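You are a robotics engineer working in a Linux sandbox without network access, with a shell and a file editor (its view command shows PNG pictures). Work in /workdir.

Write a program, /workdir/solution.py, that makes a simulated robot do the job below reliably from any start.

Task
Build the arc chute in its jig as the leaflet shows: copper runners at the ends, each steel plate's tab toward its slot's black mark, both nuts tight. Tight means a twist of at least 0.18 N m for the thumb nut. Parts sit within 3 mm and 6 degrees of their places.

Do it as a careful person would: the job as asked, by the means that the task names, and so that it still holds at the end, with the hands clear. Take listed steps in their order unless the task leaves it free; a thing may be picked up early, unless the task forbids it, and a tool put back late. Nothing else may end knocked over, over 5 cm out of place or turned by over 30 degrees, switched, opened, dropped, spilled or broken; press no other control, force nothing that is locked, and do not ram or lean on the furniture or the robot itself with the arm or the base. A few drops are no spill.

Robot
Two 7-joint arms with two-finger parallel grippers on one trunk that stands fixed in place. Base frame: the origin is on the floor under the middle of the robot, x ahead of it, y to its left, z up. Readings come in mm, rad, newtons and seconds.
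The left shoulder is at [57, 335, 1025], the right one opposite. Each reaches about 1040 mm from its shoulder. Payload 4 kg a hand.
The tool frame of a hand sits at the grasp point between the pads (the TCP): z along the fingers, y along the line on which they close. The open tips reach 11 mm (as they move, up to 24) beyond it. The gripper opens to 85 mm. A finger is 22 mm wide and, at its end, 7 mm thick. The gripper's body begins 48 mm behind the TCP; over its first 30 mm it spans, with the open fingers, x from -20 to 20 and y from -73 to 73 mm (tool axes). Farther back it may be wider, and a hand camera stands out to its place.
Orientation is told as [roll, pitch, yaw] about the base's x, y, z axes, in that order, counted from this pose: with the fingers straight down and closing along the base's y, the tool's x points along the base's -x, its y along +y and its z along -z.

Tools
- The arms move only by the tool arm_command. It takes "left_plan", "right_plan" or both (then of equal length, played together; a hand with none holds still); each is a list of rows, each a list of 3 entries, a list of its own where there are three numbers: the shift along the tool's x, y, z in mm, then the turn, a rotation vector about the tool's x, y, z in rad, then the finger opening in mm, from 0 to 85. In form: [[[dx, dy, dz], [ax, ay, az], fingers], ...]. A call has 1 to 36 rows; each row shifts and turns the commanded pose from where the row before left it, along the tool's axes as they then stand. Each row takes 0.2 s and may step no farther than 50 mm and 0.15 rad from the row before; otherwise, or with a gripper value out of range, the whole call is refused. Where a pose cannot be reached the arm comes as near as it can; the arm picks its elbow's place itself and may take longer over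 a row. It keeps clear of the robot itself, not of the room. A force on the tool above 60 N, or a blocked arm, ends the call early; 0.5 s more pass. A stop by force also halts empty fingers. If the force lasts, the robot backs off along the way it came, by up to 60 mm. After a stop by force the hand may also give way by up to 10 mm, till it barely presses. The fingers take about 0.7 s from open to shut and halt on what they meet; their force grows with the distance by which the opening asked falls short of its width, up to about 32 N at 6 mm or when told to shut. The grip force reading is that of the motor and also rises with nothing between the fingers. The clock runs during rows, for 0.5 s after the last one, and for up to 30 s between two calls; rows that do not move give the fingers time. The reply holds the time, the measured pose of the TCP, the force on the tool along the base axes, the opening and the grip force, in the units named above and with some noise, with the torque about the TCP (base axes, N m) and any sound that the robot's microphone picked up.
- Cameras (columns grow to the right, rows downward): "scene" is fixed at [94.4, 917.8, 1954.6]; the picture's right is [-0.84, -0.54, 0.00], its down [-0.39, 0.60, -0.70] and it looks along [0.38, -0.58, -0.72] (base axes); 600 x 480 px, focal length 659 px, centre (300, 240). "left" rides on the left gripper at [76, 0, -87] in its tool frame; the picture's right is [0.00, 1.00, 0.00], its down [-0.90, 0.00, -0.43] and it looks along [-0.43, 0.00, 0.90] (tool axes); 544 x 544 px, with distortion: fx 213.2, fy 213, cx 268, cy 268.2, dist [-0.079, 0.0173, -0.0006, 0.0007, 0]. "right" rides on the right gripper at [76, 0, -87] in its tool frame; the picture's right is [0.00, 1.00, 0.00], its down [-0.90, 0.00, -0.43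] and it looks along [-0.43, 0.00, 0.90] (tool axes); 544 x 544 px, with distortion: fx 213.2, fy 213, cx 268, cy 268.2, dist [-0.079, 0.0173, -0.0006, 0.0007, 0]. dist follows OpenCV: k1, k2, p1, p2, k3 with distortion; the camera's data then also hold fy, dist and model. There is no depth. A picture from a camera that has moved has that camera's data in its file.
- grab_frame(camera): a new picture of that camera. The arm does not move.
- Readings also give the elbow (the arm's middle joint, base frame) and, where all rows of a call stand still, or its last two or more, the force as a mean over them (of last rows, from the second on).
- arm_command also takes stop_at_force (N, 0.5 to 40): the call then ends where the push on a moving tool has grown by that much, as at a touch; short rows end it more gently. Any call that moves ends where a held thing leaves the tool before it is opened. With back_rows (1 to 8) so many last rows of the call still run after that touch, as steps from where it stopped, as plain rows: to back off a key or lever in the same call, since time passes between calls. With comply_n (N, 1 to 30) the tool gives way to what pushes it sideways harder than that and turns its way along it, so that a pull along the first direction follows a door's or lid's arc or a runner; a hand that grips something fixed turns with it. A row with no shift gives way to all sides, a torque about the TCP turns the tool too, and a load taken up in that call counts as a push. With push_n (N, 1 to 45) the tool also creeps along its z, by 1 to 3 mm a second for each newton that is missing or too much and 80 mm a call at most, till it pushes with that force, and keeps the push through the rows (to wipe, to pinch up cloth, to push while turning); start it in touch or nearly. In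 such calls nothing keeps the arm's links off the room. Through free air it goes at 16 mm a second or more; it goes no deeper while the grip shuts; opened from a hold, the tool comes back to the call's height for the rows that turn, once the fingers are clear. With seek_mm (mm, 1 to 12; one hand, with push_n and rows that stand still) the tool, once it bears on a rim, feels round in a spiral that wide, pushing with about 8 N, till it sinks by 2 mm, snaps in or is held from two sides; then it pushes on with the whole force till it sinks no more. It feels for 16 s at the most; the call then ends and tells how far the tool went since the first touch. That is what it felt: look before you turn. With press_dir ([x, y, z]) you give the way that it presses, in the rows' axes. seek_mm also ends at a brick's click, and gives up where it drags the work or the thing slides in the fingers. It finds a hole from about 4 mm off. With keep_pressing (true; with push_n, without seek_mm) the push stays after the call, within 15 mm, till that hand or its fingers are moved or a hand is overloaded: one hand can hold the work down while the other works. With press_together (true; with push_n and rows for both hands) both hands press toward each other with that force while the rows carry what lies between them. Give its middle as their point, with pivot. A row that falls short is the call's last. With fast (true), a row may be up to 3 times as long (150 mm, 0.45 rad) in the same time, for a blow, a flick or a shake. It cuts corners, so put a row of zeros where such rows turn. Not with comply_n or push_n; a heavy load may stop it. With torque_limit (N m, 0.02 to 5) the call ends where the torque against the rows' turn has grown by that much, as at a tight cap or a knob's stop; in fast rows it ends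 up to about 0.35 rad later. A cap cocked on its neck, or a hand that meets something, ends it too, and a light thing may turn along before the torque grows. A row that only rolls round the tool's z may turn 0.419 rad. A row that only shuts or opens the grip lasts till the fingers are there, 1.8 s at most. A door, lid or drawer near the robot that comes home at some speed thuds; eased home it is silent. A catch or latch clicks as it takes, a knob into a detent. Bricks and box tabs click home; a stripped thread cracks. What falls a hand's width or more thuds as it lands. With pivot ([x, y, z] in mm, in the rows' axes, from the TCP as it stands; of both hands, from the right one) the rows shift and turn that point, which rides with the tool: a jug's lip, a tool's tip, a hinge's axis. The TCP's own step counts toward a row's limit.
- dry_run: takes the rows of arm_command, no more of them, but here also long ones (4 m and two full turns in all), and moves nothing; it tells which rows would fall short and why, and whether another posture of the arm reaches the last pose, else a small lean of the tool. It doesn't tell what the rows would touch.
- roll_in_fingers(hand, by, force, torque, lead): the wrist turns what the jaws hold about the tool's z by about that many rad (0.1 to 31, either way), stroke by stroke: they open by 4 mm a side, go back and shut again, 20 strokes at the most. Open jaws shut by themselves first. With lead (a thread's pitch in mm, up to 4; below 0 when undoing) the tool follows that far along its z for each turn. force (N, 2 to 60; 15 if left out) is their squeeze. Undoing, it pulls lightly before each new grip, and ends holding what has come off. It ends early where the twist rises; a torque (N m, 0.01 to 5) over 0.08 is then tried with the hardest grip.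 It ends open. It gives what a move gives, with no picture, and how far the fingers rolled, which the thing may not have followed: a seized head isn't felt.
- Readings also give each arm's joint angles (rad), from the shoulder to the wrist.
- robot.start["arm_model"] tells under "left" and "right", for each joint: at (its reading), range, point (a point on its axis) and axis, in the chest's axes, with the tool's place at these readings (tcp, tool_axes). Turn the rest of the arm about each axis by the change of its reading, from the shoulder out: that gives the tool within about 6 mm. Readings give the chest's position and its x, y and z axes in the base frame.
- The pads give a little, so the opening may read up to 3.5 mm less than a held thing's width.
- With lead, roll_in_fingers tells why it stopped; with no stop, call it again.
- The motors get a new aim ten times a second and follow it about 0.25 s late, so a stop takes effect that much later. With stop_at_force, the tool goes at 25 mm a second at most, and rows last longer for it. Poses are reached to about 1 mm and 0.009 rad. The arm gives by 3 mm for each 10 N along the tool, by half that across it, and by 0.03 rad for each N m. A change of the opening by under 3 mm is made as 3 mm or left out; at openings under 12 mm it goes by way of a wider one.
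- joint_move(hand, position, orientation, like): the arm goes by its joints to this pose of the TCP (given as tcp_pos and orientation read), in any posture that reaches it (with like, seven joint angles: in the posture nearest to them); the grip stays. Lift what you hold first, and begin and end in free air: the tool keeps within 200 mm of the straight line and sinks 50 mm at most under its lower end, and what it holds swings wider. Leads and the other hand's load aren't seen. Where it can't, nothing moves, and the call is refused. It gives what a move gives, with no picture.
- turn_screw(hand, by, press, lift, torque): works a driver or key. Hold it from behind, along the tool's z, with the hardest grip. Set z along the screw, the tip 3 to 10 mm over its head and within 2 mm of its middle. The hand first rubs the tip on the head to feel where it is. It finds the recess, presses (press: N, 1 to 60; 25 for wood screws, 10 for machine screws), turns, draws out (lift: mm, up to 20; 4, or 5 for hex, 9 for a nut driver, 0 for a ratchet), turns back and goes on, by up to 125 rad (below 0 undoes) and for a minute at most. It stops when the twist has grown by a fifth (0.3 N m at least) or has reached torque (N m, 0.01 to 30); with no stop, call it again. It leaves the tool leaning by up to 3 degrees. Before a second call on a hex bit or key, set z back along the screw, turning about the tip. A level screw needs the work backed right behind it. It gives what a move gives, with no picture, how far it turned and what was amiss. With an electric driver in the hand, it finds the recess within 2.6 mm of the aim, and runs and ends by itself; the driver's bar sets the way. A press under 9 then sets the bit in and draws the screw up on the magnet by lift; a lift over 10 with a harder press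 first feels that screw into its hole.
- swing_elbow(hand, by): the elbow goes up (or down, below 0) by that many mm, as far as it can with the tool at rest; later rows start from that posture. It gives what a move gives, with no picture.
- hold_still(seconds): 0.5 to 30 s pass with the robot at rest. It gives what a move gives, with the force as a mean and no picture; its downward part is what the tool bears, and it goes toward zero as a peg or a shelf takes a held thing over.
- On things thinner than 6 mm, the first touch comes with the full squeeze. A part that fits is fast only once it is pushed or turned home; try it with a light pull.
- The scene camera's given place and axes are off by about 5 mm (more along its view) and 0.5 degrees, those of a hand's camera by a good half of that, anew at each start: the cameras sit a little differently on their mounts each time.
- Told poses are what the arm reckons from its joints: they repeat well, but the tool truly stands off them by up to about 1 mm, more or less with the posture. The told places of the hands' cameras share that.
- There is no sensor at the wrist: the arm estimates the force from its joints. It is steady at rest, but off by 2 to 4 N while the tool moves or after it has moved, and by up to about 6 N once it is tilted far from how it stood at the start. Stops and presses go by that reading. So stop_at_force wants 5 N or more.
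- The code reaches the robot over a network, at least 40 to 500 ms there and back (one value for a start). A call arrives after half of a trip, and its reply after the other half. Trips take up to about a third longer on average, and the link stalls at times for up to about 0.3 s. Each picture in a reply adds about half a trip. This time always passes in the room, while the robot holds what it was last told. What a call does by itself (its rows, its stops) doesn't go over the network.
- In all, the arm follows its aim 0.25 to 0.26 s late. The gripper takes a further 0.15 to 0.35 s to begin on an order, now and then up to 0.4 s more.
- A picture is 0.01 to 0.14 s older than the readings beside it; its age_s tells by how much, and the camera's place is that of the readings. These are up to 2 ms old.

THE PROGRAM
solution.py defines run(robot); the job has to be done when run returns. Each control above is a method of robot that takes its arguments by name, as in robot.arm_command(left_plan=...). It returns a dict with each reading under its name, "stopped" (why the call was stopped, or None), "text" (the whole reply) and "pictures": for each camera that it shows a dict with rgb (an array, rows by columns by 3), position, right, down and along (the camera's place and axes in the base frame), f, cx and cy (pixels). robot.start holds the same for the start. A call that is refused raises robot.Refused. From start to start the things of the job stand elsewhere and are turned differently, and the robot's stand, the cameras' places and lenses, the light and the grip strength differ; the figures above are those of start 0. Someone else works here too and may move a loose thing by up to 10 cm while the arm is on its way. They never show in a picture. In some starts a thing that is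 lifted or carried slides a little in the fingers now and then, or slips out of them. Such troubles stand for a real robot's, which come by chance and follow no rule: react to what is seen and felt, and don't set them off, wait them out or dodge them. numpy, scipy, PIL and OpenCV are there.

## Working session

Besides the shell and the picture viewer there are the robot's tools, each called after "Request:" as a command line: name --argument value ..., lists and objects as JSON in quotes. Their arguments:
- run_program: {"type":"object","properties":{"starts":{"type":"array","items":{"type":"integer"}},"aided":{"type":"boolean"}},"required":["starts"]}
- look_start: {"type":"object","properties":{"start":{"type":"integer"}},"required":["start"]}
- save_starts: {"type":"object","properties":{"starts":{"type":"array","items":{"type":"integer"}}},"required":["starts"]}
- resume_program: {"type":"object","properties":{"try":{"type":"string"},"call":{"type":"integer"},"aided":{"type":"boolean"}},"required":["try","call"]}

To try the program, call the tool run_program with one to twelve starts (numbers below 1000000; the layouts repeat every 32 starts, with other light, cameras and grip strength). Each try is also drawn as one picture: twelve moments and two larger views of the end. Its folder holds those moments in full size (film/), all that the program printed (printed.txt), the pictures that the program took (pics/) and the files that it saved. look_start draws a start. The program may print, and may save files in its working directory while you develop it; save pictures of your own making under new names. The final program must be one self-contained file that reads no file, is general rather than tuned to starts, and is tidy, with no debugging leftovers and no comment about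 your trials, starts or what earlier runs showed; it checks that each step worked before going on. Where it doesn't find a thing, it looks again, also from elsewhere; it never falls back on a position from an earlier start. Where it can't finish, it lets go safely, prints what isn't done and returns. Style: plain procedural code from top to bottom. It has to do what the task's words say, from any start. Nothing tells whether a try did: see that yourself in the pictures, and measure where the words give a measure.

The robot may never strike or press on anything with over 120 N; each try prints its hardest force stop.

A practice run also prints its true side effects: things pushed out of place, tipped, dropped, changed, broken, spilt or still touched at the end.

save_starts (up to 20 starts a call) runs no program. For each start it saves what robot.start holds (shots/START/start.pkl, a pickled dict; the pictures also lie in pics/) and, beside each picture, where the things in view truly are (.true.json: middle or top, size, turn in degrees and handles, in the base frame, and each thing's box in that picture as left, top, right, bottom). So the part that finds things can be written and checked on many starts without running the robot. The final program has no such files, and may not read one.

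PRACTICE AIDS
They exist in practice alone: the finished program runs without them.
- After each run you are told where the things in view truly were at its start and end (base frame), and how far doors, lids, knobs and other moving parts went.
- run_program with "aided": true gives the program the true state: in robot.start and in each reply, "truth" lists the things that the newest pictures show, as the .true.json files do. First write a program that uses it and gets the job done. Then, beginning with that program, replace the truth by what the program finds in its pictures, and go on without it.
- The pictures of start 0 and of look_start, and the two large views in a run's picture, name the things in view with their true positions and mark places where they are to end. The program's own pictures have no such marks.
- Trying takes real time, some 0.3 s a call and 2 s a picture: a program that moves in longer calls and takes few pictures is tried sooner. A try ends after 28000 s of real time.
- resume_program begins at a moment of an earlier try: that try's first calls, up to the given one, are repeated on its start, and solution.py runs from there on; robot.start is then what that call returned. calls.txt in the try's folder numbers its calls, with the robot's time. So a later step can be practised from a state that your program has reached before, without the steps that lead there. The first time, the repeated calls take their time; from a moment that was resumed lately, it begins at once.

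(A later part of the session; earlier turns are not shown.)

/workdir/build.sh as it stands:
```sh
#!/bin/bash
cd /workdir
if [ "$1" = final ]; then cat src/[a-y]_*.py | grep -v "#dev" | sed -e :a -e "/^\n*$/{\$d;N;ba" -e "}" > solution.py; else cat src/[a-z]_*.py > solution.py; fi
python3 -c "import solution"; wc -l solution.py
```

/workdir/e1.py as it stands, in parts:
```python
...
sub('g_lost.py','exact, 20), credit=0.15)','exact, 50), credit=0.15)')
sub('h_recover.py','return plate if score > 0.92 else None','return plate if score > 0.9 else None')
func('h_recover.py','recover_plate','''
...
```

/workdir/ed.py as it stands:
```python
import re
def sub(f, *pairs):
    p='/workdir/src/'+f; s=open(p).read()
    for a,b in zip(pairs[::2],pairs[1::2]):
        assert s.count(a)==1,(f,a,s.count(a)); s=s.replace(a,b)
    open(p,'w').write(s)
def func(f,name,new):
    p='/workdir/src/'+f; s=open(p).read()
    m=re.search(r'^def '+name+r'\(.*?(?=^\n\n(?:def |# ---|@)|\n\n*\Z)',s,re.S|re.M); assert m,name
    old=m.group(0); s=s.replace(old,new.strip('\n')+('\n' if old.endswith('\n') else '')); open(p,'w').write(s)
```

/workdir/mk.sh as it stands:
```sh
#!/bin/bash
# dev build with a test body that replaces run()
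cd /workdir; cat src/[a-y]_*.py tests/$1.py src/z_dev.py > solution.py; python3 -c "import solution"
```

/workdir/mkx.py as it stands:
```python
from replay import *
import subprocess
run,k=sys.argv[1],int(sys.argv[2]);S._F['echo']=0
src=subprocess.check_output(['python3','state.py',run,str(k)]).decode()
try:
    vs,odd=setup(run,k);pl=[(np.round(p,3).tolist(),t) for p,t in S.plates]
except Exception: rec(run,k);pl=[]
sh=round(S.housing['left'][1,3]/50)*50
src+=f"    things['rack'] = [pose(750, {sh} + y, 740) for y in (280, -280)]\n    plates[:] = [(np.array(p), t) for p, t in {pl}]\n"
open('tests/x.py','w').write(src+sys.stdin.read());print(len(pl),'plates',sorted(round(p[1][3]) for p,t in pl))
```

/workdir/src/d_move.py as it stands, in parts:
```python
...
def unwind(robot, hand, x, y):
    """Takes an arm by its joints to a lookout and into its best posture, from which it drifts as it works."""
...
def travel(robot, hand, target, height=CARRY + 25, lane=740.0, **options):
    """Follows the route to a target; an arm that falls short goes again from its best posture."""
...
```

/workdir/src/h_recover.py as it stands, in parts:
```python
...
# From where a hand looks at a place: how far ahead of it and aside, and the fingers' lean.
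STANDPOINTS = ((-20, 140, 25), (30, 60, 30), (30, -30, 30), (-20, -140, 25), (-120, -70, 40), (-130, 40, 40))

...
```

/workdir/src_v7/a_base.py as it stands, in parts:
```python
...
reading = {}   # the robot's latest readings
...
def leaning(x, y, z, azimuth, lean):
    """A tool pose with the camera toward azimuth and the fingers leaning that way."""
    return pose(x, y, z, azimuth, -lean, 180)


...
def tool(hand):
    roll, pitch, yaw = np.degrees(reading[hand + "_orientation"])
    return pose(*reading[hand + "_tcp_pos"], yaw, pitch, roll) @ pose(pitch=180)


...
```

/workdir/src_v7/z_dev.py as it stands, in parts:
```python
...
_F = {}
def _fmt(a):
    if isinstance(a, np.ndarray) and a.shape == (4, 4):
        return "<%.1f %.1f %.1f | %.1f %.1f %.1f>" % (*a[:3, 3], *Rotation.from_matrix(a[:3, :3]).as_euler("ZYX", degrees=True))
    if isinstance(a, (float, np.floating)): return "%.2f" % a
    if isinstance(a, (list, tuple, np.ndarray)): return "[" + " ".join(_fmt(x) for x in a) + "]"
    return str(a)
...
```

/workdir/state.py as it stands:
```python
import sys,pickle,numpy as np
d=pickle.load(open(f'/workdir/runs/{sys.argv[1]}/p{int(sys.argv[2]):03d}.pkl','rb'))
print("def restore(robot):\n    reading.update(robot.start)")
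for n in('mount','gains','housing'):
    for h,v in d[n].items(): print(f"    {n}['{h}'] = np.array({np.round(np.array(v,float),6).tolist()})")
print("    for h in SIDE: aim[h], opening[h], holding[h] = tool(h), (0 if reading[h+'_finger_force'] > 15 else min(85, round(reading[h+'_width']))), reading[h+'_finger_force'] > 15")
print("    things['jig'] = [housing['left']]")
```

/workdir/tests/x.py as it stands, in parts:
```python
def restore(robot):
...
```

Request:
resume_program --try "045_start137" --call 110

```text
start 137: the program ran to its end; ended at 413 s after 60 calls; force stops 0; side effects: chute plate5 is still touched; picture: runs/052_start137/film.png
truly, at the start (base frame, mm): arc runner middle [750.0, 345.0, 784.0], turned -90.0 degrees; splitter plate middle [750.0, 323.0, 784.0], turned -90.0 degrees; splitter plate middle [750.0, 301.0, 784.0], turned -90.0 degrees; splitter plate middle [750.0, 281.0, 784.0], turned -90.0 degrees; splitter plate middle [750.0, 259.0, 784.0], turned -90.0 degrees; splitter plate middle [750.0, 237.0, 784.0], turned -90.0 degrees; splitter plate middle [750.0, 215.0, 784.0], turned -90.0 degrees; splitter plate middle [750.0, -213.0, 784.0], turned -90.0 degrees; splitter plate middle [750.0, -235.0, 784.0], turned -90.0 degrees; splitter plate middle [750.0, -257.0, 784.0], turned -90.0 degrees; splitter plate middle [750.0, -281.0, 784.0], turned -90.0 degrees; splitter plate middle [750.0, -301.0, 784.0], turned -90.0 degrees; splitter plate middle [750.0, -325.0, 784.0], turned -90.0 degrees; arc runner middle [750.0, -345.0, 784.0], turned -90.0 degrees; chute hood middle [602.0, 214.0, 759.0], turned -94.0 degrees; flame filter middle [551.0, -287.0, 744.0], turned 64.0 degrees
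truly, at the end (base frame, mm): arc runner middle [725.0, 66.0, 791.0], turned -90.0 degrees; splitter plate middle [750.0, 301.0, 784.0], turned -90.0 degrees; splitter plate middle [750.0, 281.0, 784.0], turned -90.0 degrees; splitter plate middle [750.0, 259.0, 784.0], turned -90.0 degrees; splitter plate middle [726.0, 45.0, 809.0], turned 90.0 degrees; splitter plate middle [726.0, 55.0, 791.0], turned 90.0 degrees; splitter plate middle [750.0, -213.0, 784.0], turned -90.0 degrees; splitter plate middle [750.0, -235.0, 784.0], turned -90.0 degrees; splitter plate middle [750.0, -257.0, 784.0], turned -90.0 degrees; splitter plate middle [750.0, -281.0, 784.0], turned -90.0 degrees; splitter plate middle [750.0, -301.0, 784.0], turned -90.0 degrees; splitter plate middle [750.0, -325.0, 784.0], turned -90.0 degrees; arc runner middle [725.0, -65.0, 791.0], turned -90.0 degrees; chute hood middle [602.0, 214.0, 759.0], turned -94.0 degrees; flame filter middle [551.0, -287.0, 744.0], turned 64.0 degrees; vent grille middle [605.0, -43.0, 746.0], turned -113.0 degrees
lost <546.5 79.1 857.2 | 11.8 14.7 179.4>
got right <-43.5 -0.0 68.1 | 0.0 -29.9 180.0>
inserted
```

```bash
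cd /workdir; grep -v "odd\|PIC" runs/052_start137/log.txt | awk '$2 ~ /^t/ {n=split($4,s,">"); print $1,$3,s[n-1]">"s[n],$5,$6,$7,$9,$10,$20; next} {print substr($0,1,120)}' | sed -n 14,50p
```

```text
14 l travel>reach_for <506.8 277.1 1073.1 -0.5 -25.7 J1.2,0.8,2.1,1.9,2.1,-1.4,-2.2
15 l travel>reach_for <508.9 272.3 1077.2 0.2 -25.4 J1.3,0.8,2.1,1.8,2.1,-1.4,-2.3
16 l park>unwind <508.8 272.5 1079.2 0.2 -25.5 J1.3,0.8,2.1,1.8,2.1,-1.4,-2.3
17 l park>unwind <510.1 270.3 1080.1 0.2 -25.0 J-0.2,0.1,-0.4,1.8,0.1,0.9,-0.3
18 r travel>reach_for <510.6 -270.0 1080.2 0.1 -24.9 J-0.2,0.1,-0.4,1.8,0.1,0.9,-0.3
# find hood <602.5 212.5 740.0 | 87.0 0.0 0.0> 0.67
# find filter <552.5 -285.0 740.0 | 63.0 0.0 0.0> 0.79
# find grille <605.0 -42.5 740.0 | 69.0 0.0 0.0> 0.91
# find nut <680.0 -330.0 740.0 | 0.0 0.0 0.0> 1.00
# find nut <625.0 512.5 740.0 | 0.0 0.0 0.0> 0.69
# find leaflet <900.0 77.5 740.0 | 0.0 0.0 0.0> 0.76
21 r travel>reach_for <469.8 -450.3 1080.0 0.1 -24.9 J-0.5,0.0,-0.1,1.8,-0.2,0.9,0.5
22 l travel>reach_for <579.5 219.5 905.4 -0.1 -24.9 J0.1,0.5,-0.2,1.9,0.5,0.4,-0.7
24 l travel>reach_for <629.8 139.2 905.9 -0.0 -29.9 J0.4,0.6,-0.1,1.7,0.6,0.4,-0.9
26 l travel>reach_for <629.9 48.9 905.8 -0.0 -29.9 J0.6,0.6,-0.0,1.6,0.6,0.6,-1.1
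28 l travel>reach_for <579.9 -60.7 905.3 -0.1 -25.2 J0.7,0.7,-0.1,1.4,0.5,0.8,-1.1
30 l travel>reach_for <479.6 9.0 906.9 0.3 -39.6 J1.3,0.5,0.5,2.0,0.9,0.4,-1.8
32 l travel>reach_for <470.4 119.3 906.5 -0.5 -40.1 J1.6,0.5,1.1,2.3,1.3,-0.1,-2.0
34 l travel>reach_for <509.5 270.5 1080.6 -0.1 -25.3 J0.2,0.0,-0.0,1.8,0.1,0.9,-0.2
# located [0.64 1.69 1.69 0.80 0.65 0.97]
# found <531.5 73.6 741.0 | -78.2 0.0 90.0> 1.69
# pickup 16.72 [left <542.2 75.9 756.6 | 11.8 0.0 180.0> 58 0 [0.00 0.00 28.00] 44]
35 r travel>reach_for <469.8 -450.2 1080.0 0.1 -24.9 J-0.5,0.0,-0.1,1.8,-0.2,0.9,0.5
36 l travel>reach_for <542.1 75.3 801.2 11.7 0.1 J0.5,0.8,-0.1,1.5,0.1,0.9,-0.7
37 l recover_plate>pick_up <542.5 75.4 764.4 11.7 0.0 J0.5,0.9,-0.1,1.5,0.1,0.8,-0.7
38 l recover_plate>pick_up <542.2 75.6 759.3 11.7 0.0 J0.5,0.9,-0.0,1.5,0.1,0.8,-0.7
# <-0.1 >0.3 -2.7 | 0.1 -0.0>  
39 l seize>grip <542.9 75.4 761.9 12.2 -0.2 J0.5,0.9,-0.0,1.5,0.1,0.8,-0.7
40 l pick_up>reach_for <542.0 75.5 821.1 12.2 -0.2 J0.5,0.8,-0.0,1.4,0.0,0.9,-0.7
41 l pick_up>reach_for <541.8 75.6 821.5 11.7 0.0 J0.5,0.8,-0.0,1.4,0.0,0.9,-0.7
42 l travel>reach_for <611.1 -3.6 836.3 90.4 45.2 J0.1,1.0,-0.2,1.4,-0.9,0.8,-1.2
43 r travel>reach_for <584.3 -93.3 895.9 -22.1 -20.6 J-0.4,0.8,-0.8,2.1,0.4,-0.2,-0.7
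44 r pick_up>hand_over <613.8 -57.0 859.0 -22.1 -20.6 J-0.3,0.9,-0.7,2.0,0.4,-0.3,-0.7
45 r hand_over>grip <613.8 -56.9 859.0 -22.1 -20.6 J-0.3,0.9,-0.7,2.0,0.4,-0.3,-0.7
46 l hand_over>grip <610.7 -4.4 836.5 90.3 45.1 J0.1,1.0,-0.2,1.4,-0.9,0.8,-1.2
47 l hand_over>reach_for <610.5 45.7 886.4 90.4 45.1 J0.0,0.9,-0.2,1.4,-0.8,0.9,-1.2
48 l travel>reach_for <509.8 269.5 1080.5 -0.3 -25.3 J0.1,0.1,-0.1,1.8,0.1,0.9,-0.2
```

```bash
cd /workdir; tail -3 runs/051_start137/calls.txt | cut -c1-150; python3 mkx.py 045_start137 13 <<'E'
def run(robot):
    restore(robot)
    _F["echo"] = 1
    def J(n): print(n, reading["left_joint angles"], _fmt(tool("left")))
    class R:
        n = 1
        Refused = robot.Refused
        def __getattr__(s, k): return getattr(robot, k)
        def joint_move(s, **k):
            if R.n:
                R.n -= 1; raise robot.Refused("fake")
            J("before"); return robot.joint_move(**k)
    J("start")
    unwind(R(), "left", 510, 270); J("end")
    for az, lean, x, y in ((-90, 35, 625, -40), (-90, 35, 620, 250), (-130, 0, 670, 350), (0, 0, 660, 200)):
        travel(robot, "left", leaning(480, 330, 905, 0, 45))
        travel(robot, "left", leaning(x, y, 900, az, lean)); J("flip?")
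        R.n = 1
        unwind(R(), "left", 510, 270); J("end")
E
./mk.sh x
```

```text
124 285.3 s arm_command
125 286.4 s arm_command
126 287.2 s arm_command
13 plates [-325, -301, -281, -257, -235, -213, -65, 55, 66, 259, 281, 301, 323]
```

Request:
resume_program --try "051_start137" --call 126

```text
start 137: the program ran to its end; ended at 355 s after 19 calls; force stops 0; side effects: none; picture: runs/053_start137/film.png
truly, at the start (base frame, mm): arc runner middle [750.0, 345.0, 784.0], turned -90.0 degrees; splitter plate middle [750.0, 323.0, 784.0], turned -90.0 degrees; splitter plate middle [750.0, 301.0, 784.0], turned -90.0 degrees; splitter plate middle [750.0, 281.0, 784.0], turned -90.0 degrees; splitter plate middle [750.0, 259.0, 784.0], turned -90.0 degrees; splitter plate middle [750.0, 237.0, 784.0], turned -90.0 degrees; splitter plate middle [750.0, 215.0, 784.0], turned -90.0 degrees; splitter plate middle [750.0, -213.0, 784.0], turned -90.0 degrees; splitter plate middle [750.0, -235.0, 784.0], turned -90.0 degrees; splitter plate middle [750.0, -257.0, 784.0], turned -90.0 degrees; splitter plate middle [750.0, -281.0, 784.0], turned -90.0 degrees; splitter plate middle [750.0, -301.0, 784.0], turned -90.0 degrees; splitter plate middle [750.0, -325.0, 784.0], turned -90.0 degrees; arc runner middle [750.0, -345.0, 784.0], turned -90.0 degrees; chute hood middle [602.0, 214.0, 759.0], turned -94.0 degrees; flame filter middle [551.0, -287.0, 744.0], turned 64.0 degrees
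truly, at the end (base frame, mm): arc runner middle [725.0, 66.0, 791.0], turned -90.0 degrees; splitter plate middle [750.0, 323.0, 784.0], turned -90.0 degrees; splitter plate middle [750.0, 301.0, 784.0], turned -90.0 degrees; splitter plate middle [750.0, 281.0, 784.0], turned -90.0 degrees; splitter plate middle [750.0, 259.0, 784.0], turned -90.0 degrees; splitter plate middle [531.0, 75.0, 741.0], turned -126.0 degrees; splitter plate middle [726.0, 55.0, 791.0], turned 90.0 degrees; splitter plate middle [750.0, -213.0, 784.0], turned -90.0 degrees; splitter plate middle [750.0, -235.0, 784.0], turned -90.0 degrees; splitter plate middle [750.0, -257.0, 784.0], turned -90.0 degrees; splitter plate middle [750.0, -281.0, 784.0], turned -90.0 degrees; splitter plate middle [750.0, -301.0, 784.0], turned -90.0 degrees; splitter plate middle [750.0, -325.0, 784.0], turned -90.0 degrees; arc runner middle [725.0, -65.0, 791.0], turned -90.0 degrees; chute hood middle [602.0, 214.0, 759.0], turned -94.0 degrees; flame filter middle [551.0, -287.0, 744.0], turned 64.0 degrees
start [1.253, 0.81, 2.075, 1.824, 2.112, -1.449, -2.29] <509.7 271.0 1079.1 | -0.3 -25.2 179.8>
before [1.389, 0.223, 1.398, 2.135, 1.581, -0.126, -1.759] <600.1 270.3 1079.9 | 0.1 -54.8 -179.8>
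end [-0.14, 0.066, -0.346, 1.78, 0.14, 0.876, -0.264] <509.7 269.8 1080.0 | -0.2 -24.9 -179.9>
flip? [-0.15, 1.351, -1.56, 1.155, 1.018, 1.14, 0.623] <625.9 -40.7 900.9 | -89.9 -35.1 179.6>
before [-0.15, 0.108, -0.384, 2.089, 1.55, 0.211, -1.649] <599.9 269.4 1081.5 | -0.3 -54.6 -179.9>
end [-0.211, 0.07, -0.421, 1.78, 0.15, 0.874, -0.279] <510.0 270.0 1079.8 | 0.2 -25.1 180.0>
he {hand} arm could not reach a place")
<run_path>.Unfinished: the left arm could not reach a place
```

```bash
cd /workdir; grep -v "PIC" runs/053_start137/log.txt | awk '$2 ~ /^t/ {n=split($4,s,">"); print $1,$3,s[n-1]">"s[n],$5,$6,$7,$9,$10,$20; next} {print substr($0,1,200)}' | head -40
```

```text
1 l >unwind <509.7 271.1 1080.2 -0.2 -25.2 J1.3,0.8,2.1,1.8,2.1,-1.4,-2.3
# NOTE refused [1.25 0.81 2.08 1.82 2.11 -1.45 -2.29]
2 l unwind>reach_for <600.1 270.3 1079.8 0.1 -54.8 J1.3,0.9,2.0,2.1,1.5,-1.0,-1.9
# odd {'left hand out of reach, approached as far as the arm can': 'row 1'}
3 l >unwind <600.1 270.3 1079.9 0.1 -54.8 J1.4,0.2,1.4,2.1,1.6,-0.1,-1.8
4 l unwind>joint_move <509.7 269.8 1080.0 -0.2 -24.9 J-0.1,0.1,-0.3,1.8,0.1,0.9,-0.3
# odd {'left hand out of reach, approached as far as the arm can': 'row 8 (row 8: joint 4 at its end (1 is at the shoulder); short by 8.0 mm and 0.017 rad)'}
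5 l travel>reach_for <482.4 327.1 913.6 0.3 -44.3 J-0.9,0.8,-1.5,2.5,2.0,1.1,-1.9
# odd {'left hand out of reach, approached as far as the arm can': 'row 1 (row 1: joint 4 at its end (1 is at the shoulder); short by 4.0 mm and 0.017 rad)'}
6 l travel>reach_for <483.0 328.4 911.4 0.3 -44.3 J-0.9,0.9,-1.5,2.5,2.1,1.1,-1.9
7 l travel>reach_for <625.9 -40.7 900.9 -89.9 -35.1 J-0.1,1.4,-1.6,1.2,1.0,1.1,0.6
8 l >unwind <627.8 -40.9 1080.3 -89.9 -35.1 J-0.0,1.1,-1.7,0.8,0.9,1.5,0.7
# NOTE refused [-0.03 1.12 -1.66 0.79 0.89 1.47 0.68]
9 l unwind>reach_for <599.9 269.3 1081.1 -0.3 -54.6 J-0.7,0.2,-1.0,2.1,1.6,0.3,-1.7
# odd {'left hand out of reach, approached as far as the arm can': 'row 1'}
10 l >unwind <599.9 269.4 1081.5 -0.3 -54.6 J-0.1,0.1,-0.4,2.1,1.6,0.2,-1.6
11 l unwind>joint_move <510.0 270.0 1079.8 0.2 -25.1 J-0.2,0.1,-0.4,1.8,0.1,0.9,-0.3
# odd {'left hand out of reach, approached as far as the arm can': 'row 8 (row 8: joint 4 at its end (1 is at the shoulder); short by 20.0 mm and 0.035 rad)'}
12 l travel>reach_for <483.5 324.0 924.7 -0.2 -42.7 J0.5,0.2,0.6,2.5,0.4,-0.3,-0.4
13 l travel>reach_for <482.2 327.5 913.4 0.1 -43.7 J-0.9,0.8,-1.5,2.5,-1.1,-1.0,1.2
# NOTE short <480.0 330.0 905.0 | 0.0 -45.0 180.0> [-0.94 0.81 -1.49 2.53 -1.09 -1.02 1.19] [row 8 (row 8: joint 4 at its end (1 is at the shoulder); short by 20.0 mm and 0.035 rad)]
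14 l travel>unwind <480.9 327.4 1082.8 -0.1 -44.1 J-1.4,0.6,-2.1,2.2,-1.9,-1.0,1.9
15 l travel>unwind <509.9 270.6 1079.4 -0.1 -25.1 J-0.3,0.1,-0.5,1.8,0.1,0.9,-0.3
# odd {'left hand out of reach, approached as far as the arm can': 'row 10 (row 10: joint 4 at its end (1 is at the shoulder); short by 17.0 mm and 0.0 rad)'}
16 l travel>reach_for <479.8 329.6 921.6 -0.0 -44.7 J-1.0,0.8,-1.5,2.5,2.0,1.0,-2.0
# odd {'left hand out of reach, approached as far as the arm can': 'row 1 (row 1: joint 4 at its end (1 is at the shoulder); short by 6.0 mm and 0.0 rad)'}
17 l travel>reach_for <482.1 329.9 918.5 -0.0 -44.7 J-1.0,0.8,-1.5,2.5,2.1,1.0,-2.0
# NOTE short <480.0 330.0 905.0 | 0.0 -45.0 180.0> [-0.96 0.80 -1.51 2.53 2.05 1.02 -1.95] [row 1 (row 1: joint 4 at its end (1 is at the shoulder); short by 6.0 mm and 0.0 rad)]
18 l travel>unwind <482.8 328.6 1085.6 0.1 -44.3 J-1.4,0.6,-2.1,2.2,1.3,1.0,-1.2
19 l travel>unwind <510.1 269.6 1079.9 -0.2 -24.9 J-0.2,0.1,-0.4,1.8,0.1,0.9,-0.3
# Traceback (most recent call last):
  File "solution.py", line 1664, in run
    try: _run(_Rec(robot))
         ~~~~^^^^^^^^^^^^^
  File "solution.py", line 1612, in run
    travel(robot, "left", leaning(480, 330, 905, 0, 45))
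    ~~~~~~^^^^^^^^^^^^^^^^^^^^^^^^^^^^^^^^^^^^^^^^^^^^^^
  File "solution.py", line 551, in travel
    raise Unfinished(f"the {hand} arm could not reach a place")
<run_path>.Unfinished: left >arm could not reach place  
```

```bash
cd /workdir; grep -A1 "joint 4 at" runs/0[34]*/log.txt | grep -v "joint 4 at" | grep -v "^--" | awk '{n=split($4,s,">"); print $1,s[n-2]">"s[n-1],$5,$6,$7,$9,$10,$20}' | head; echo; grep -h "out of reach" runs/0[34]*/log.txt | sed 's/.*(row [0-9]*: //; s/; short.*//' | sort | uniq -c | sort -rn | head; cat src/g_lost.py | sed -n 1,140p
```

```text
      9 joint 6, 7 at its end (1 is at the shoulder)
      1 # odd {'left hand out of reach, approached as far as the arm can': 'row 1'}
# ---------------------------------------------------------------- finding a fallen plate

PLATE_MIDDLE = np.array([0, 0, 39.0])
# How a fallen plate may rest: the mean and the spread of its roll and of its turn in its own plane.
RESTS = ((90, 4, 0, 180), (90, 30, 0, 180), (0, 5, 90, 8), (0, 3, 0, 3), (0, 25, 0, 180))


def shine(view, tab, bright):
    """A picture with two more layers: where lit steel shows (copper for a runner), and where no bright box does."""
    rgb = view["rgb"]
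    if tab:
        metal = (1.8 * rgb.min(axis=2) - 0.8 * rgb.max(axis=2) - 65) / 60
    else:
        metal = (rgb[..., 0] - 1.5 * abs(rgb[..., 1:] - rgb[..., :1] * [0.6, 0.36]).sum(axis=2) - 40) / 90
    free = np.ones(metal.shape, np.uint8)
    for frame, size in bright:
        spots = np.array(list(itertools.product(np.linspace(-0.5, 0.5, 7), repeat=3))) + [0, 0, 0.5]
        spots = placed(inv(eye(view)) @ frame, spots * size)
        spots = spots[spots[:, 2] > 0.4 * norm(spots, axis=1)]
        if len(spots) > 2:
            cv2.fillConvexPoly(free, cv2.convexHull(np.rint(pixels(view, spots)).astype(np.int32)), 0)
    return dict(view, rgb=np.dstack([rgb, np.clip(metal, 0, 1), cv2.erode(free, np.ones((5, 5)))]))


def metal_at(views, points):
    """The share of the views in which these points look like lit metal."""
    shown, counted = 0, 0.5
    for view in views:
        local = placed(inv(eye(view)), points)
        metal, free = np.moveaxis(sampled(view["rgb"][..., 3:], pixels(view, local)), -1, 0)
        free = free * in_sight(view, local)
        shown, counted = shown + metal * free, counted + free
    return shown / counted


def likeness(turns, middles, tab, metal, views):
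    """How well plates at these poses match: a face that looks up is bright, or else the upper rims are."""
    rim, directions, _ = outline([plate_outline(tab)], step=7.0)
    axes = turns.as_matrix().transpose(0, 2, 1)
    points, outward = (rim - PLATE_MIDDLE) @ axes + middles[:, None], np.cross(directions, (0, -1, 0)) @ axes
    lying = abs(axes[:, None, 1, 2:]) > 0.55
    inner = metal(points - 3 * outward * lying)
    outer = sum(metal(points + np.where(lying, 3.5 * outward, side * axes[:, None, 1])) for side in (4, -4)) / 2
    notch = (abs(rim[:, 0]) < 12.5) & (rim[:, 2] < 36)
    weight = np.where(lying[..., 0], 1, np.clip((outward[..., 2] - 0.55) / 0.3, 0, 1) * ~notch)
    score = (weight * (inner - outer)).sum(axis=1) / (weight.sum(axis=1) + 1.5)
    for view in views:
        step = colour_at(view, points + 1.2 * outward) - colour_at(view, points - 1.2 * outward)
        score += np.tanh(norm(step[..., :3], axis=2) / 40).mean(axis=1) / len(views)
    lowest = points[..., 2].min(axis=1) - BENCH
    return score - 0.002 * lowest + 0.05 * np.minimum(lowest, 0)


def climb(turns, middles, judge, steps, dice):
    """Improves these poses by random trials; each step gives the trials' size and how many poses go on."""
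    for step, keep in steps:
        origin, trial = np.divmod(np.arange(len(middles) * 40), 40)
        scale = (step * dice.random(len(origin)) * (trial > 0))[:, None]
        turns = Rotation.from_rotvec(dice.normal(size=(len(origin), 3)) * scale / 25) * turns[origin]
        middles = middles[origin] + dice.normal(size=(len(origin), 3)) * scale
        scores = judge(turns, middles).reshape(-1, 40)
        best = (np.arange(len(scores)) * 40 + scores.argmax(axis=1))[np.argsort(-scores.max(axis=1))[:keep]]
        turns, middles = turns[best], middles[best]
    return turns, middles, scores.max()


def guesses(rest, rim, seeds, dice, count=40000):
    """Turns and middles of plates that rest in this way and have a point of their rim on one of the seeds."""
    roll, roll_spread, spin, spin_spread = rest
    angles = dice.normal([0, roll, spin], [360, roll_spread, spin_spread], (count, 3))
    turns = Rotation.from_euler("ZXY", angles * dice.choice([1, -1], (count, 1)), degrees=True)
    spots = rim @ turns.as_matrix().transpose(0, 2, 1)
    upper = np.argmax(dice.random(spots.shape[:2]) + spots[..., 2] / 30 * (roll == 0), axis=1)
    middles = dice.choice(seeds, count) - spots[np.arange(count), upper]
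    middles[::2, 2] = BENCH + 2 - spots[::2, :, 2].min(axis=1)
    return turns, middles


def dropped_back(home, rim):
    """Turns and middles of a plate that has dropped back into its slot, upright or tipped in its own plane."""
    skew, spin, x = np.mgrid[-4:5:4, -102:103:6, -60:61:3].reshape(3, -1)
    turns = Rotation.from_euler("ZY", np.column_stack([heading(home) + skew, spin]), degrees=True)
    lowest = (turns.as_matrix()[:, 2] @ rim.T).min(axis=1)
    return turns, placed(home, np.column_stack([x, x * np.radians(skew), -2 - lowest]))


def locate_plate(views, tab, near, home):
    """The pose of a loose plate round a place or in the rack slot that it came from, and how well it matches."""
    bright = [(plate @ pose(z=61), (46, 7, 2)) for plate, _ in plates]
    bright += [(plate @ pose(13 * kind, 0, 62), (16, 7, 17)) for plate, kind in plates]
    bright += boxes_of("jig", things["jig"][0])[:3]
    bright += [box for frame in things["leaflet"] for box in boxes_of("leaflet", frame)]
    bright += [(frame, SIZE["hood"]) for frame in things["hood"] if not tab]
    views, dice = [shine(view, tab, bright) for view in views], np.random.default_rng(0)
    corner = np.array([max(near[0] - 190, 500), near[1] - 180, BENCH])
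    cells = corner + 2 * np.moveaxis(np.indices((200, 180, 55)), 0, -1)
    volume = np.stack([metal_at(views, layer) for layer in cells])
    seeds = cells[volume >= min(0.6, volume.max())]
    volume = np.pad(volume, 1)

    def coarse(points):
        index = np.clip(np.rint((points - corner) / 2).astype(int) + 1, 0, np.array(volume.shape) - 1)
        return volume[index[..., 0], index[..., 1], index[..., 2]]

    def rough(turns, middles):
        return likeness(turns, middles, tab, coarse, [])

    def exact(turns, middles):
        return likeness(turns, middles, tab, lambda points: metal_at(views, points), views)

    def best_of(turns, middles, judge, keep):
        best = np.argsort(-judge(turns, middles))[:keep]
        return turns[best], middles[best]

    def polished(turns, middles, credit=0.0):
        turns, middles, score = climb(turns, middles, exact, [(2, 20), (2, 12), (2, 8), (2, 5)] + [(1.2, 3)] * 8, dice)
        return score + credit, pose(*middles[0], *turns[0].as_euler("ZYX", degrees=True)) @ pose(*-PLATE_MIDDLE)

    rim = outline([plate_outline(tab)], step=8.0)[0] - PLATE_MIDDLE
    found = [polished(*best_of(*dropped_back(home, rim), exact, 50), credit=0.15)]
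    for rest in RESTS:
        turns, middles = best_of(*guesses(rest, rim, seeds, dice), rough, 150)
        turns, middles, _ = climb(turns, middles, rough, [(6, 150), (5, 100), (4, 60), (3, 40), (2, 20)], dice)
        found.append(polished(turns, middles))
    LOG("located", [score for score, _ in found])  #dev
    score, plate = max(found, key=lambda entry: entry[0])
    plate = raised(plate, -abs(plate[2, 1]))
    middle = placed(plate, PLATE_MIDDLE)
    if abs(plate[2, 1]) > 0.993 and middle[2] < BENCH + 4.5:
        plate = pose(*middle[:2], BENCH + 1, heading(plate), 0, 90 * np.sign(plate[2, 1])) @ pose(*-PLATE_MIDDLE)
    return plate @ pose(yaw=180 * (tab == 0 and plate[0, 0] < 0)), score
```

```bash
cd /workdir; python3 - <<'E'
from ed import *
sub('h_recover.py','(-120, -70, 40), (-130, 40, 40)','(-150, -70, 25), (-160, 40, 25)')
E
rm -rf src_v8; cp -r src src_v8; ./build.sh final; cp solution.py v/final_v8.py; grep -n "LOG\|_F\b\|#dev" solution.py; awk 'length>120' solution.py; python3 -m pyflakes solution.py 2>&1 | head
```

```text
1553 solution.py
python3.13: No module named pyflakes
```

Request:
run_program --starts '[1012,1013,1014,1015,1016,1017,1018,1019,1020,1021,1022,1037]'

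```text
start 1012: the program ran to its end; ended at 1638 s after 622 calls; force stops 0; side effects: none; picture: runs/054_start1012/film.png
truly, at the start (base frame, mm): arc runner middle [750.0, 345.0, 784.0], turned -90.0 degrees; splitter plate middle [750.0, 323.0, 784.0], turned -90.0 degrees; splitter plate middle [750.0, 301.0, 784.0], turned -90.0 degrees; splitter plate middle [750.0, 281.0, 784.0], turned -90.0 degrees; splitter plate middle [750.0, 259.0, 784.0], turned -90.0 degrees; splitter plate middle [750.0, 237.0, 784.0], turned -90.0 degrees; splitter plate middle [750.0, 215.0, 784.0], turned -90.0 degrees; splitter plate middle [750.0, -213.0, 784.0], turned -90.0 degrees; splitter plate middle [750.0, -235.0, 784.0], turned -90.0 degrees; splitter plate middle [750.0, -257.0, 784.0], turned -90.0 degrees; splitter plate middle [750.0, -281.0, 784.0], turned -90.0 degrees; splitter plate middle [750.0, -301.0, 784.0], turned -90.0 degrees; splitter plate middle [750.0, -325.0, 784.0], turned -90.0 degrees; arc runner middle [750.0, -345.0, 784.0], turned -90.0 degrees; chute hood middle [590.0, 158.0, 759.0], turned -68.0 degrees; flame filter middle [672.0, -244.0, 744.0], turned 88.0 degrees
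truly, at the end (base frame, mm): chute hood middle [725.0, 0.0, 812.0], turned -90.0 degrees; flame filter middle [724.0, 0.0, 836.0], turned 90.0 degrees; vent grille middle [725.0, 0.0, 846.0], turned 90.0 degrees; thumb nut middle [725.0, 82.0, 860.0], turned -119.0 degrees; thumb nut middle [725.0, -84.0, 860.0], turned 69.0 degrees
The arc chute is built and both nuts are tight.

start 1013: the program ran to its end; ended at 1436 s after 576 calls; force stops 0; side effects: none; picture: runs/054_start1013/film.png
truly, at the start (base frame, mm): arc runner middle [750.0, 345.0, 784.0], turned -90.0 degrees; splitter plate middle [750.0, 323.0, 784.0], turned -90.0 degrees; splitter plate middle [750.0, 301.0, 784.0], turned -90.0 degrees; splitter plate middle [750.0, 281.0, 784.0], turned -90.0 degrees; splitter plate middle [750.0, 259.0, 784.0], turned -90.0 degrees; splitter plate middle [750.0, 237.0, 784.0], turned -90.0 degrees; splitter plate middle [750.0, 215.0, 784.0], turned -90.0 degrees; splitter plate middle [750.0, -213.0, 784.0], turned -90.0 degrees; splitter plate middle [750.0, -235.0, 784.0], turned -90.0 degrees; splitter plate middle [750.0, -257.0, 784.0], turned -90.0 degrees; splitter plate middle [750.0, -281.0, 784.0], turned -90.0 degrees; splitter plate middle [750.0, -301.0, 784.0], turned -90.0 degrees; splitter plate middle [750.0, -325.0, 784.0], turned -90.0 degrees; arc runner middle [750.0, -345.0, 784.0], turned -90.0 degrees; chute hood middle [599.0, 261.0, 759.0], turned -78.0 degrees; flame filter middle [636.0, -270.0, 744.0], turned -56.0 degrees
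truly, at the end (base frame, mm): chute hood middle [725.0, 0.0, 812.0], turned -91.0 degrees; flame filter middle [725.0, 0.0, 836.0], turned 90.0 degrees; vent grille middle [725.0, 0.0, 846.0], turned 90.0 degrees; thumb nut middle [725.0, 83.0, 860.0], turned -97.0 degrees; thumb nut middle [725.0, -83.0, 860.0], turned 107.0 degrees
The arc chute is built and both nuts are tight.

start 1014: the program ran to its end; ended at 1407 s after 581 calls; force stops 0; side effects: none; picture: runs/054_start1014/film.png
truly, at the start (base frame, mm): arc runner middle [750.0, 295.0, 784.0], turned -90.0 degrees; splitter plate middle [750.0, 273.0, 784.0], turned -90.0 degrees; splitter plate middle [750.0, 251.0, 784.0], turned -90.0 degrees; splitter plate middle [750.0, 231.0, 784.0], turned -90.0 degrees; splitter plate middle [750.0, 209.0, 784.0], turned -90.0 degrees; splitter plate middle [750.0, 187.0, 784.0], turned -90.0 degrees; splitter plate middle [750.0, 165.0, 784.0], turned -90.0 degrees; splitter plate middle [750.0, -263.0, 784.0], turned -90.0 degrees; splitter plate middle [750.0, -285.0, 784.0], turned -90.0 degrees; splitter plate middle [750.0, -307.0, 784.0], turned -90.0 degrees; splitter plate middle [750.0, -331.0, 784.0], turned -90.0 degrees; splitter plate middle [750.0, -351.0, 784.0], turned -90.0 degrees; splitter plate middle [750.0, -375.0, 784.0], turned -90.0 degrees; arc runner middle [750.0, -395.0, 784.0], turned -90.0 degrees; chute hood middle [601.0, 269.0, 759.0], turned -173.0 degrees; flame filter middle [587.0, -262.0, 744.0], turned 121.0 degrees
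truly, at the end (base frame, mm): chute hood middle [726.0, -51.0, 812.0], turned 90.0 degrees; flame filter middle [725.0, -50.0, 836.0], turned -90.0 degrees; vent grille middle [725.0, -50.0, 846.0], turned -90.0 degrees; thumb nut middle [725.0, 33.0, 860.0], turned -104.0 degrees; thumb nut middle [725.0, -133.0, 860.0], turned -179.0 degrees
The arc chute is built and both nuts are tight.

start 1015: the program ran to its end; ended at 1479 s after 562 calls; force stops 0; side effects: none; picture: runs/054_start1015/film.png
truly, at the start (base frame, mm): arc runner middle [750.0, 395.0, 784.0], turned -90.0 degrees; splitter plate middle [750.0, 373.0, 784.0], turned -90.0 degrees; splitter plate middle [750.0, 351.0, 784.0], turned -90.0 degrees; splitter plate middle [750.0, 331.0, 784.0], turned -90.0 degrees; splitter plate middle [750.0, 309.0, 784.0], turned -90.0 degrees; splitter plate middle [750.0, 287.0, 784.0], turned -90.0 degrees; splitter plate middle [750.0, 265.0, 784.0], turned -90.0 degrees; splitter plate middle [750.0, -163.0, 784.0], turned -90.0 degrees; splitter plate middle [750.0, -185.0, 784.0], turned -90.0 degrees; splitter plate middle [750.0, -207.0, 784.0], turned -90.0 degrees; splitter plate middle [750.0, -231.0, 784.0], turned -90.0 degrees; splitter plate middle [750.0, -251.0, 784.0], turned -90.0 degrees; splitter plate middle [750.0, -275.0, 784.0], turned -90.0 degrees; arc runner middle [750.0, -295.0, 784.0], turned -90.0 degrees; chute hood middle [603.0, 256.0, 759.0], turned 166.0 degrees; flame filter middle [564.0, -257.0, 744.0], turned 58.0 degrees
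truly, at the end (base frame, mm): chute hood middle [725.0, 49.0, 812.0], turned 90.0 degrees; flame filter middle [724.0, 50.0, 836.0], turned 90.0 degrees; vent grille middle [725.0, 50.0, 846.0], turned -90.0 degrees; thumb nut middle [725.0, 132.0, 860.0], turned 48.0 degrees; thumb nut middle [725.0, -34.0, 860.0], turned -16.0 degrees
The arc chute is built and both nuts are tight.

start 1016: the program ran to its end; ended at 1477 s after 583 calls; force stops 0; side effects: none; picture: runs/054_start1016/film.png
truly, at the start (base frame, mm): arc runner middle [750.0, 295.0, 784.0], turned -90.0 degrees; splitter plate middle [750.0, 273.0, 784.0], turned -90.0 degrees; splitter plate middle [750.0, 251.0, 784.0], turned -90.0 degrees; splitter plate middle [750.0, 231.0, 784.0], turned -90.0 degrees; splitter plate middle [750.0, 209.0, 784.0], turned -90.0 degrees; splitter plate middle [750.0, 187.0, 784.0], turned -90.0 degrees; splitter plate middle [750.0, 165.0, 784.0], turned -90.0 degrees; splitter plate middle [750.0, -263.0, 784.0], turned -90.0 degrees; splitter plate middle [750.0, -285.0, 784.0], turned -90.0 degrees; splitter plate middle [750.0, -307.0, 784.0], turned -90.0 degrees; splitter plate middle [750.0, -331.0, 784.0], turned -90.0 degrees; splitter plate middle [750.0, -351.0, 784.0], turned -90.0 degrees; splitter plate middle [750.0, -375.0, 784.0], turned -90.0 degrees; arc runner middle [750.0, -395.0, 784.0], turned -90.0 degrees; chute hood middle [614.0, 130.0, 759.0], turned 96.0 degrees; flame filter middle [555.0, -443.0, 744.0], turned 100.0 degrees
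truly, at the end (base frame, mm): chute hood middle [725.0, -50.0, 812.0], turned 90.0 degrees; flame filter middle [724.0, -50.0, 836.0], turned -90.0 degrees; vent grille middle [725.0, -50.0, 846.0], turned 90.0 degrees; thumb nut middle [725.0, 33.0, 860.0], turned -134.0 degrees; thumb nut middle [725.0, -133.0, 860.0], turned -12.0 degrees
The arc chute is built and both nuts are tight.

start 1017: the program ran to its end; ended at 1390 s after 570 calls; force stops 0; side effects: none; picture: runs/054_start1017/film.png
truly, at the start (base frame, mm): arc runner middle [750.0, 345.0, 784.0], turned -90.0 degrees; splitter plate middle [750.0, 323.0, 784.0], turned -90.0 degrees; splitter plate middle [750.0, 301.0, 784.0], turned -90.0 degrees; splitter plate middle [750.0, 281.0, 784.0], turned -90.0 degrees; splitter plate middle [750.0, 259.0, 784.0], turned -90.0 degrees; splitter plate middle [750.0, 237.0, 784.0], turned -90.0 degrees; splitter plate middle [750.0, 215.0, 784.0], turned -90.0 degrees; splitter plate middle [750.0, -213.0, 784.0], turned -90.0 degrees; splitter plate middle [750.0, -235.0, 784.0], turned -90.0 degrees; splitter plate middle [750.0, -257.0, 784.0], turned -90.0 degrees; splitter plate middle [750.0, -281.0, 784.0], turned -90.0 degrees; splitter plate middle [750.0, -301.0, 784.0], turned -90.0 degrees; splitter plate middle [750.0, -325.0, 784.0], turned -90.0 degrees; arc runner middle [750.0, -345.0, 784.0], turned -90.0 degrees; chute hood middle [583.0, 225.0, 759.0], turned -166.0 degrees; flame filter middle [611.0, -393.0, 744.0], turned -113.0 degrees
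truly, at the end (base frame, mm): chute hood middle [725.0, 0.0, 812.0], turned 90.0 degrees; flame filter middle [725.0, 0.0, 836.0], turned -90.0 degrees; vent grille middle [726.0, 0.0, 846.0], turned 90.0 degrees; thumb nut middle [725.0, 83.0, 860.0], turned -132.0 degrees; thumb nut middle [725.0, -83.0, 860.0], turned 98.0 degrees
The arc chute is built and both nuts are tight.

start 1018: the program ran to its end; ended at 1908 s after 714 calls; force stops 0; side effects: none; picture: runs/054_start1018/film.png
truly, at the start (base frame, mm): arc runner middle [750.0, 345.0, 784.0], turned -90.0 degrees; splitter plate middle [750.0, 323.0, 784.0], turned -90.0 degrees; splitter plate middle [750.0, 301.0, 784.0], turned -90.0 degrees; splitter plate middle [750.0, 281.0, 784.0], turned -90.0 degrees; splitter plate middle [750.0, 259.0, 784.0], turned -90.0 degrees; splitter plate middle [750.0, 237.0, 784.0], turned -90.0 degrees; splitter plate middle [750.0, 215.0, 784.0], turned -90.0 degrees; splitter plate middle [750.0, -213.0, 784.0], turned -90.0 degrees; splitter plate middle [750.0, -235.0, 784.0], turned -90.0 degrees; splitter plate middle [750.0, -257.0, 784.0], turned -90.0 degrees; splitter plate middle [750.0, -281.0, 784.0], turned -90.0 degrees; splitter plate middle [750.0, -301.0, 784.0], turned -90.0 degrees; splitter plate middle [750.0, -325.0, 784.0], turned -90.0 degrees; arc runner middle [750.0, -345.0, 784.0], turned -90.0 degrees; chute hood middle [549.0, 235.0, 759.0], turned 101.0 degrees; flame filter middle [601.0, -201.0, 744.0], turned 25.0 degrees
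truly, at the end (base frame, mm): chute hood middle [726.0, 0.0, 812.0], turned 90.0 degrees; flame filter middle [725.0, -1.0, 836.0], turned 90.0 degrees; vent grille middle [725.0, 0.0, 846.0], turned 90.0 degrees; thumb nut middle [725.0, 83.0, 860.0], turned -156.0 degrees; thumb nut middle [725.0, -83.0, 860.0], turned -77.0 degrees
The arc chute is built and both nuts are tight.

start 1019: the program ran to its end; ended at 1441 s after 566 calls; force stops 0; side effects: none; picture: runs/054_start1019/film.png
truly, at the start (base frame, mm): arc runner middle [750.0, 295.0, 784.0], turned -90.0 degrees; splitter plate middle [750.0, 273.0, 784.0], turned -90.0 degrees; splitter plate middle [750.0, 251.0, 784.0], turned -90.0 degrees; splitter plate middle [750.0, 231.0, 784.0], turned -90.0 degrees; splitter plate middle [750.0, 209.0, 784.0], turned -90.0 degrees; splitter plate middle [750.0, 187.0, 784.0], turned -90.0 degrees; splitter plate middle [750.0, 165.0, 784.0], turned -90.0 degrees; splitter plate middle [750.0, -263.0, 784.0], turned -90.0 degrees; splitter plate middle [750.0, -285.0, 784.0], turned -90.0 degrees; splitter plate middle [750.0, -307.0, 784.0], turned -90.0 degrees; splitter plate middle [750.0, -331.0, 784.0], turned -90.0 degrees; splitter plate middle [750.0, -351.0, 784.0], turned -90.0 degrees; splitter plate middle [750.0, -375.0, 784.0], turned -90.0 degrees; arc runner middle [750.0, -395.0, 784.0], turned -90.0 degrees; chute hood middle [601.0, 138.0, 759.0], turned -97.0 degrees; flame filter middle [579.0, -428.0, 744.0], turned 130.0 degrees
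truly, at the end (base frame, mm): arc runner middle [726.0, 14.0, 791.0], turned -90.0 degrees; splitter plate middle [726.0, -96.0, 791.0], turned 90.0 degrees; splitter plate middle [726.0, -76.0, 791.0], turned 90.0 degrees; splitter plate middle [725.0, -56.0, 791.0], turned 90.0 degrees; splitter plate middle [726.0, -35.0, 791.0], turned 90.0 degrees; splitter plate middle [726.0, -16.0, 791.0], turned 90.0 degrees; splitter plate middle [726.0, 4.0, 791.0], turned 90.0 degrees; splitter plate middle [725.0, -105.0, 791.0], turned -90.0 degrees; splitter plate middle [725.0, -86.0, 791.0], turned -90.0 degrees; splitter plate middle [725.0, -65.0, 791.0], turned -90.0 degrees; splitter plate middle [725.0, -45.0, 791.0], turned -90.0 degrees; splitter plate middle [725.0, -25.0, 791.0], turned -90.0 degrees; splitter plate middle [633.0, -5.0, 779.0], turned -90.0 degrees; arc runner middle [726.0, -116.0, 791.0], turned -90.0 degrees; chute hood middle [601.0, 138.0, 759.0], turned -97.0 degrees; flame filter middle [579.0, -428.0, 744.0], turned 130.0 degrees
Stopped because a plate that had slipped from the fingers could not be found or got at. Not done: runners and plates, hood, filter, grille, nuts.

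start 1020: the program ran to its end; ended at 1996 s after 751 calls; force stops 0; side effects: none; picture: runs/054_start1020/film.png
truly, at the start (base frame, mm): arc runner middle [750.0, 345.0, 784.0], turned -90.0 degrees; splitter plate middle [750.0, 323.0, 784.0], turned -90.0 degrees; splitter plate middle [750.0, 301.0, 784.0], turned -90.0 degrees; splitter plate middle [750.0, 281.0, 784.0], turned -90.0 degrees; splitter plate middle [750.0, 259.0, 784.0], turned -90.0 degrees; splitter plate middle [750.0, 237.0, 784.0], turned -90.0 degrees; splitter plate middle [750.0, 215.0, 784.0], turned -90.0 degrees; splitter plate middle [750.0, -213.0, 784.0], turned -90.0 degrees; splitter plate middle [750.0, -235.0, 784.0], turned -90.0 degrees; splitter plate middle [750.0, -257.0, 784.0], turned -90.0 degrees; splitter plate middle [750.0, -281.0, 784.0], turned -90.0 degrees; splitter plate middle [750.0, -301.0, 784.0], turned -90.0 degrees; splitter plate middle [750.0, -325.0, 784.0], turned -90.0 degrees; arc runner middle [750.0, -345.0, 784.0], turned -90.0 degrees; chute hood middle [572.0, 243.0, 759.0], turned 57.0 degrees; flame filter middle [592.0, -316.0, 744.0], turned -60.0 degrees
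truly, at the end (base frame, mm): chute hood middle [725.0, -1.0, 812.0], turned -90.0 degrees; flame filter middle [726.0, -1.0, 836.0], turned 90.0 degrees; vent grille middle [725.0, 1.0, 846.0], turned -90.0 degrees; thumb nut middle [725.0, 83.0, 860.0], turned 43.0 degrees; thumb nut middle [725.0, -83.0, 860.0], turned -87.0 degrees
The arc chute is built and both nuts are tight.

start 1021: the program ran to its end; ended at 1377 s after 578 calls; force stops 0; side effects: none; picture: runs/054_start1021/film.png
truly, at the start (base frame, mm): arc runner middle [750.0, 345.0, 784.0], turned -90.0 degrees; splitter plate middle [750.0, 323.0, 784.0], turned -90.0 degrees; splitter plate middle [750.0, 301.0, 784.0], turned -90.0 degrees; splitter plate middle [750.0, 281.0, 784.0], turned -90.0 degrees; splitter plate middle [750.0, 259.0, 784.0], turned -90.0 degrees; splitter plate middle [750.0, 237.0, 784.0], turned -90.0 degrees; splitter plate middle [750.0, 215.0, 784.0], turned -90.0 degrees; splitter plate middle [750.0, -213.0, 784.0], turned -90.0 degrees; splitter plate middle [750.0, -235.0, 784.0], turned -90.0 degrees; splitter plate middle [750.0, -257.0, 784.0], turned -90.0 degrees; splitter plate middle [750.0, -281.0, 784.0], turned -90.0 degrees; splitter plate middle [750.0, -301.0, 784.0], turned -90.0 degrees; splitter plate middle [750.0, -325.0, 784.0], turned -90.0 degrees; arc runner middle [750.0, -345.0, 784.0], turned -90.0 degrees; chute hood middle [833.0, 451.0, 759.0], turned 158.0 degrees; flame filter middle [640.0, -538.0, 744.0], turned 38.0 degrees
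truly, at the end (base frame, mm): chute hood middle [725.0, 0.0, 812.0], turned 90.0 degrees; flame filter middle [725.0, 0.0, 836.0], turned 90.0 degrees; vent grille middle [725.0, 0.0, 846.0], turned 90.0 degrees; thumb nut middle [725.0, 83.0, 860.0], turned -84.0 degrees; thumb nut middle [725.0, -83.0, 860.0], turned -120.0 degrees
The arc chute is built and both nuts are tight.

start 1022: the program ran to its end; ended at 1973 s after 812 calls; force stops 0; side effects: none; picture: runs/054_start1022/film.png
truly, at the start (base frame, mm): arc runner middle [750.0, 345.0, 784.0], turned -90.0 degrees; splitter plate middle [750.0, 323.0, 784.0], turned -90.0 degrees; splitter plate middle [750.0, 301.0, 784.0], turned -90.0 degrees; splitter plate middle [750.0, 281.0, 784.0], turned -90.0 degrees; splitter plate middle [750.0, 259.0, 784.0], turned -90.0 degrees; splitter plate middle [750.0, 237.0, 784.0], turned -90.0 degrees; splitter plate middle [750.0, 215.0, 784.0], turned -90.0 degrees; splitter plate middle [750.0, -213.0, 784.0], turned -90.0 degrees; splitter plate middle [750.0, -235.0, 784.0], turned -90.0 degrees; splitter plate middle [750.0, -257.0, 784.0], turned -90.0 degrees; splitter plate middle [750.0, -281.0, 784.0], turned -90.0 degrees; splitter plate middle [750.0, -301.0, 784.0], turned -90.0 degrees; splitter plate middle [750.0, -325.0, 784.0], turned -90.0 degrees; arc runner middle [750.0, -345.0, 784.0], turned -90.0 degrees; chute hood middle [599.0, 359.0, 759.0], turned -96.0 degrees; flame filter middle [920.0, -424.0, 744.0], turned 154.0 degrees
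truly, at the end (base frame, mm): chute hood middle [726.0, -1.0, 812.0], turned 90.0 degrees; flame filter middle [725.0, -1.0, 836.0], turned -90.0 degrees; vent grille middle [725.0, -1.0, 846.0], turned 90.0 degrees; thumb nut middle [725.0, 83.0, 860.0], turned -63.0 degrees; thumb nut middle [725.0, -83.0, 860.0], turned -87.0 degrees
The arc chute is built and both nuts are tight.

start 1037: the program ran to its end; ended at 1548 s after 592 calls; force stops 0; side effects: none; picture: runs/054_start1037/film.png
truly, at the start (base frame, mm): arc runner middle [750.0, 395.0, 784.0], turned -90.0 degrees; splitter plate middle [750.0, 373.0, 784.0], turned -90.0 degrees; splitter plate middle [750.0, 351.0, 784.0], turned -90.0 degrees; splitter plate middle [750.0, 331.0, 784.0], turned -90.0 degrees; splitter plate middle [750.0, 309.0, 784.0], turned -90.0 degrees; splitter plate middle [750.0, 287.0, 784.0], turned -90.0 degrees; splitter plate middle [750.0, 265.0, 784.0], turned -90.0 degrees; splitter plate middle [750.0, -163.0, 784.0], turned -90.0 degrees; splitter plate middle [750.0, -185.0, 784.0], turned -90.0 degrees; splitter plate middle [750.0, -207.0, 784.0], turned -90.0 degrees; splitter plate middle [750.0, -231.0, 784.0], turned -90.0 degrees; splitter plate middle [750.0, -251.0, 784.0], turned -90.0 degrees; splitter plate middle [750.0, -275.0, 784.0], turned -90.0 degrees; arc runner middle [750.0, -295.0, 784.0], turned -90.0 degrees; chute hood middle [617.0, 361.0, 759.0], turned 88.0 degrees; flame filter middle [600.0, -143.0, 744.0], turned -18.0 degrees
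truly, at the end (base frame, mm): chute hood middle [725.0, 49.0, 812.0], turned -90.0 degrees; flame filter middle [726.0, 50.0, 836.0], turned 90.0 degrees; vent grille middle [725.0, 49.0, 846.0], turned -90.0 degrees; thumb nut middle [725.0, 133.0, 860.0], turned -122.0 degrees; thumb nut middle [725.0, -33.0, 860.0], turned 32.0 degrees
The arc chute is built and both nuts are tight.
```

```bash
cd /workdir; ls runs/054_start1019 runs/054_start1019/pics | head -20; ls runs/054_start1019/pics | grep -c png; grep -n grab runs/054_start1019/calls.txt | awk '{printf "%s ", $1}' | cut -c1-900
```

```text
runs/054_start1019:
calls.txt
film
film.png
pics
printed.txt
solution.py

runs/054_start1019/pics:
000_left.json
000_left.png
000_right.json
000_right.png
000_scene.json
000_scene.png
009_left.json
009_left.png
010_right.json
010_right.png
013_left.json
147
7:7 8:8 10:10 12:12 14:14 16:16 18:18 20:20 22:22 24:24 33:33 49:49 69:69 89:89 110:110 130:130 151:151 173:173 174:174 177:177 179:179 181:181 183:183 185:185 187:187 205:205 219:219 234:234 249:249 263:263 279:279 294:294 307:307 308:308 313:313 315:315 317:317 319:319 321:321 323:323 327:327 328:328 333:333 335:335 337:337 339:339 341:341 343:343 347:347 348:348 351:351 353:353 355:355 357:357 359:359 361:361 365:365 366:366 370:370 372:372 374:374 376:376 378:378 380:380 384:384 385:385 388:388 390:390 392:392 394:394 396:396 398:398 402:402 403:403 406:406 408:408 410:410 412:412 414:414 416:416 420:420 421:421 424:424 426:426 428:428 430:430 432:432 434:434 438:438 439:439 443:443 445:445 447:447 449:449 451:451 453:453 457:457 458:458 461:461 463:463 465:465 467:467 469:469 471:471 475:475 476:476 479:479 481:481 483:483 485:485 487:487 489:489 495:495 496:496 499:499 501:501 503:
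```

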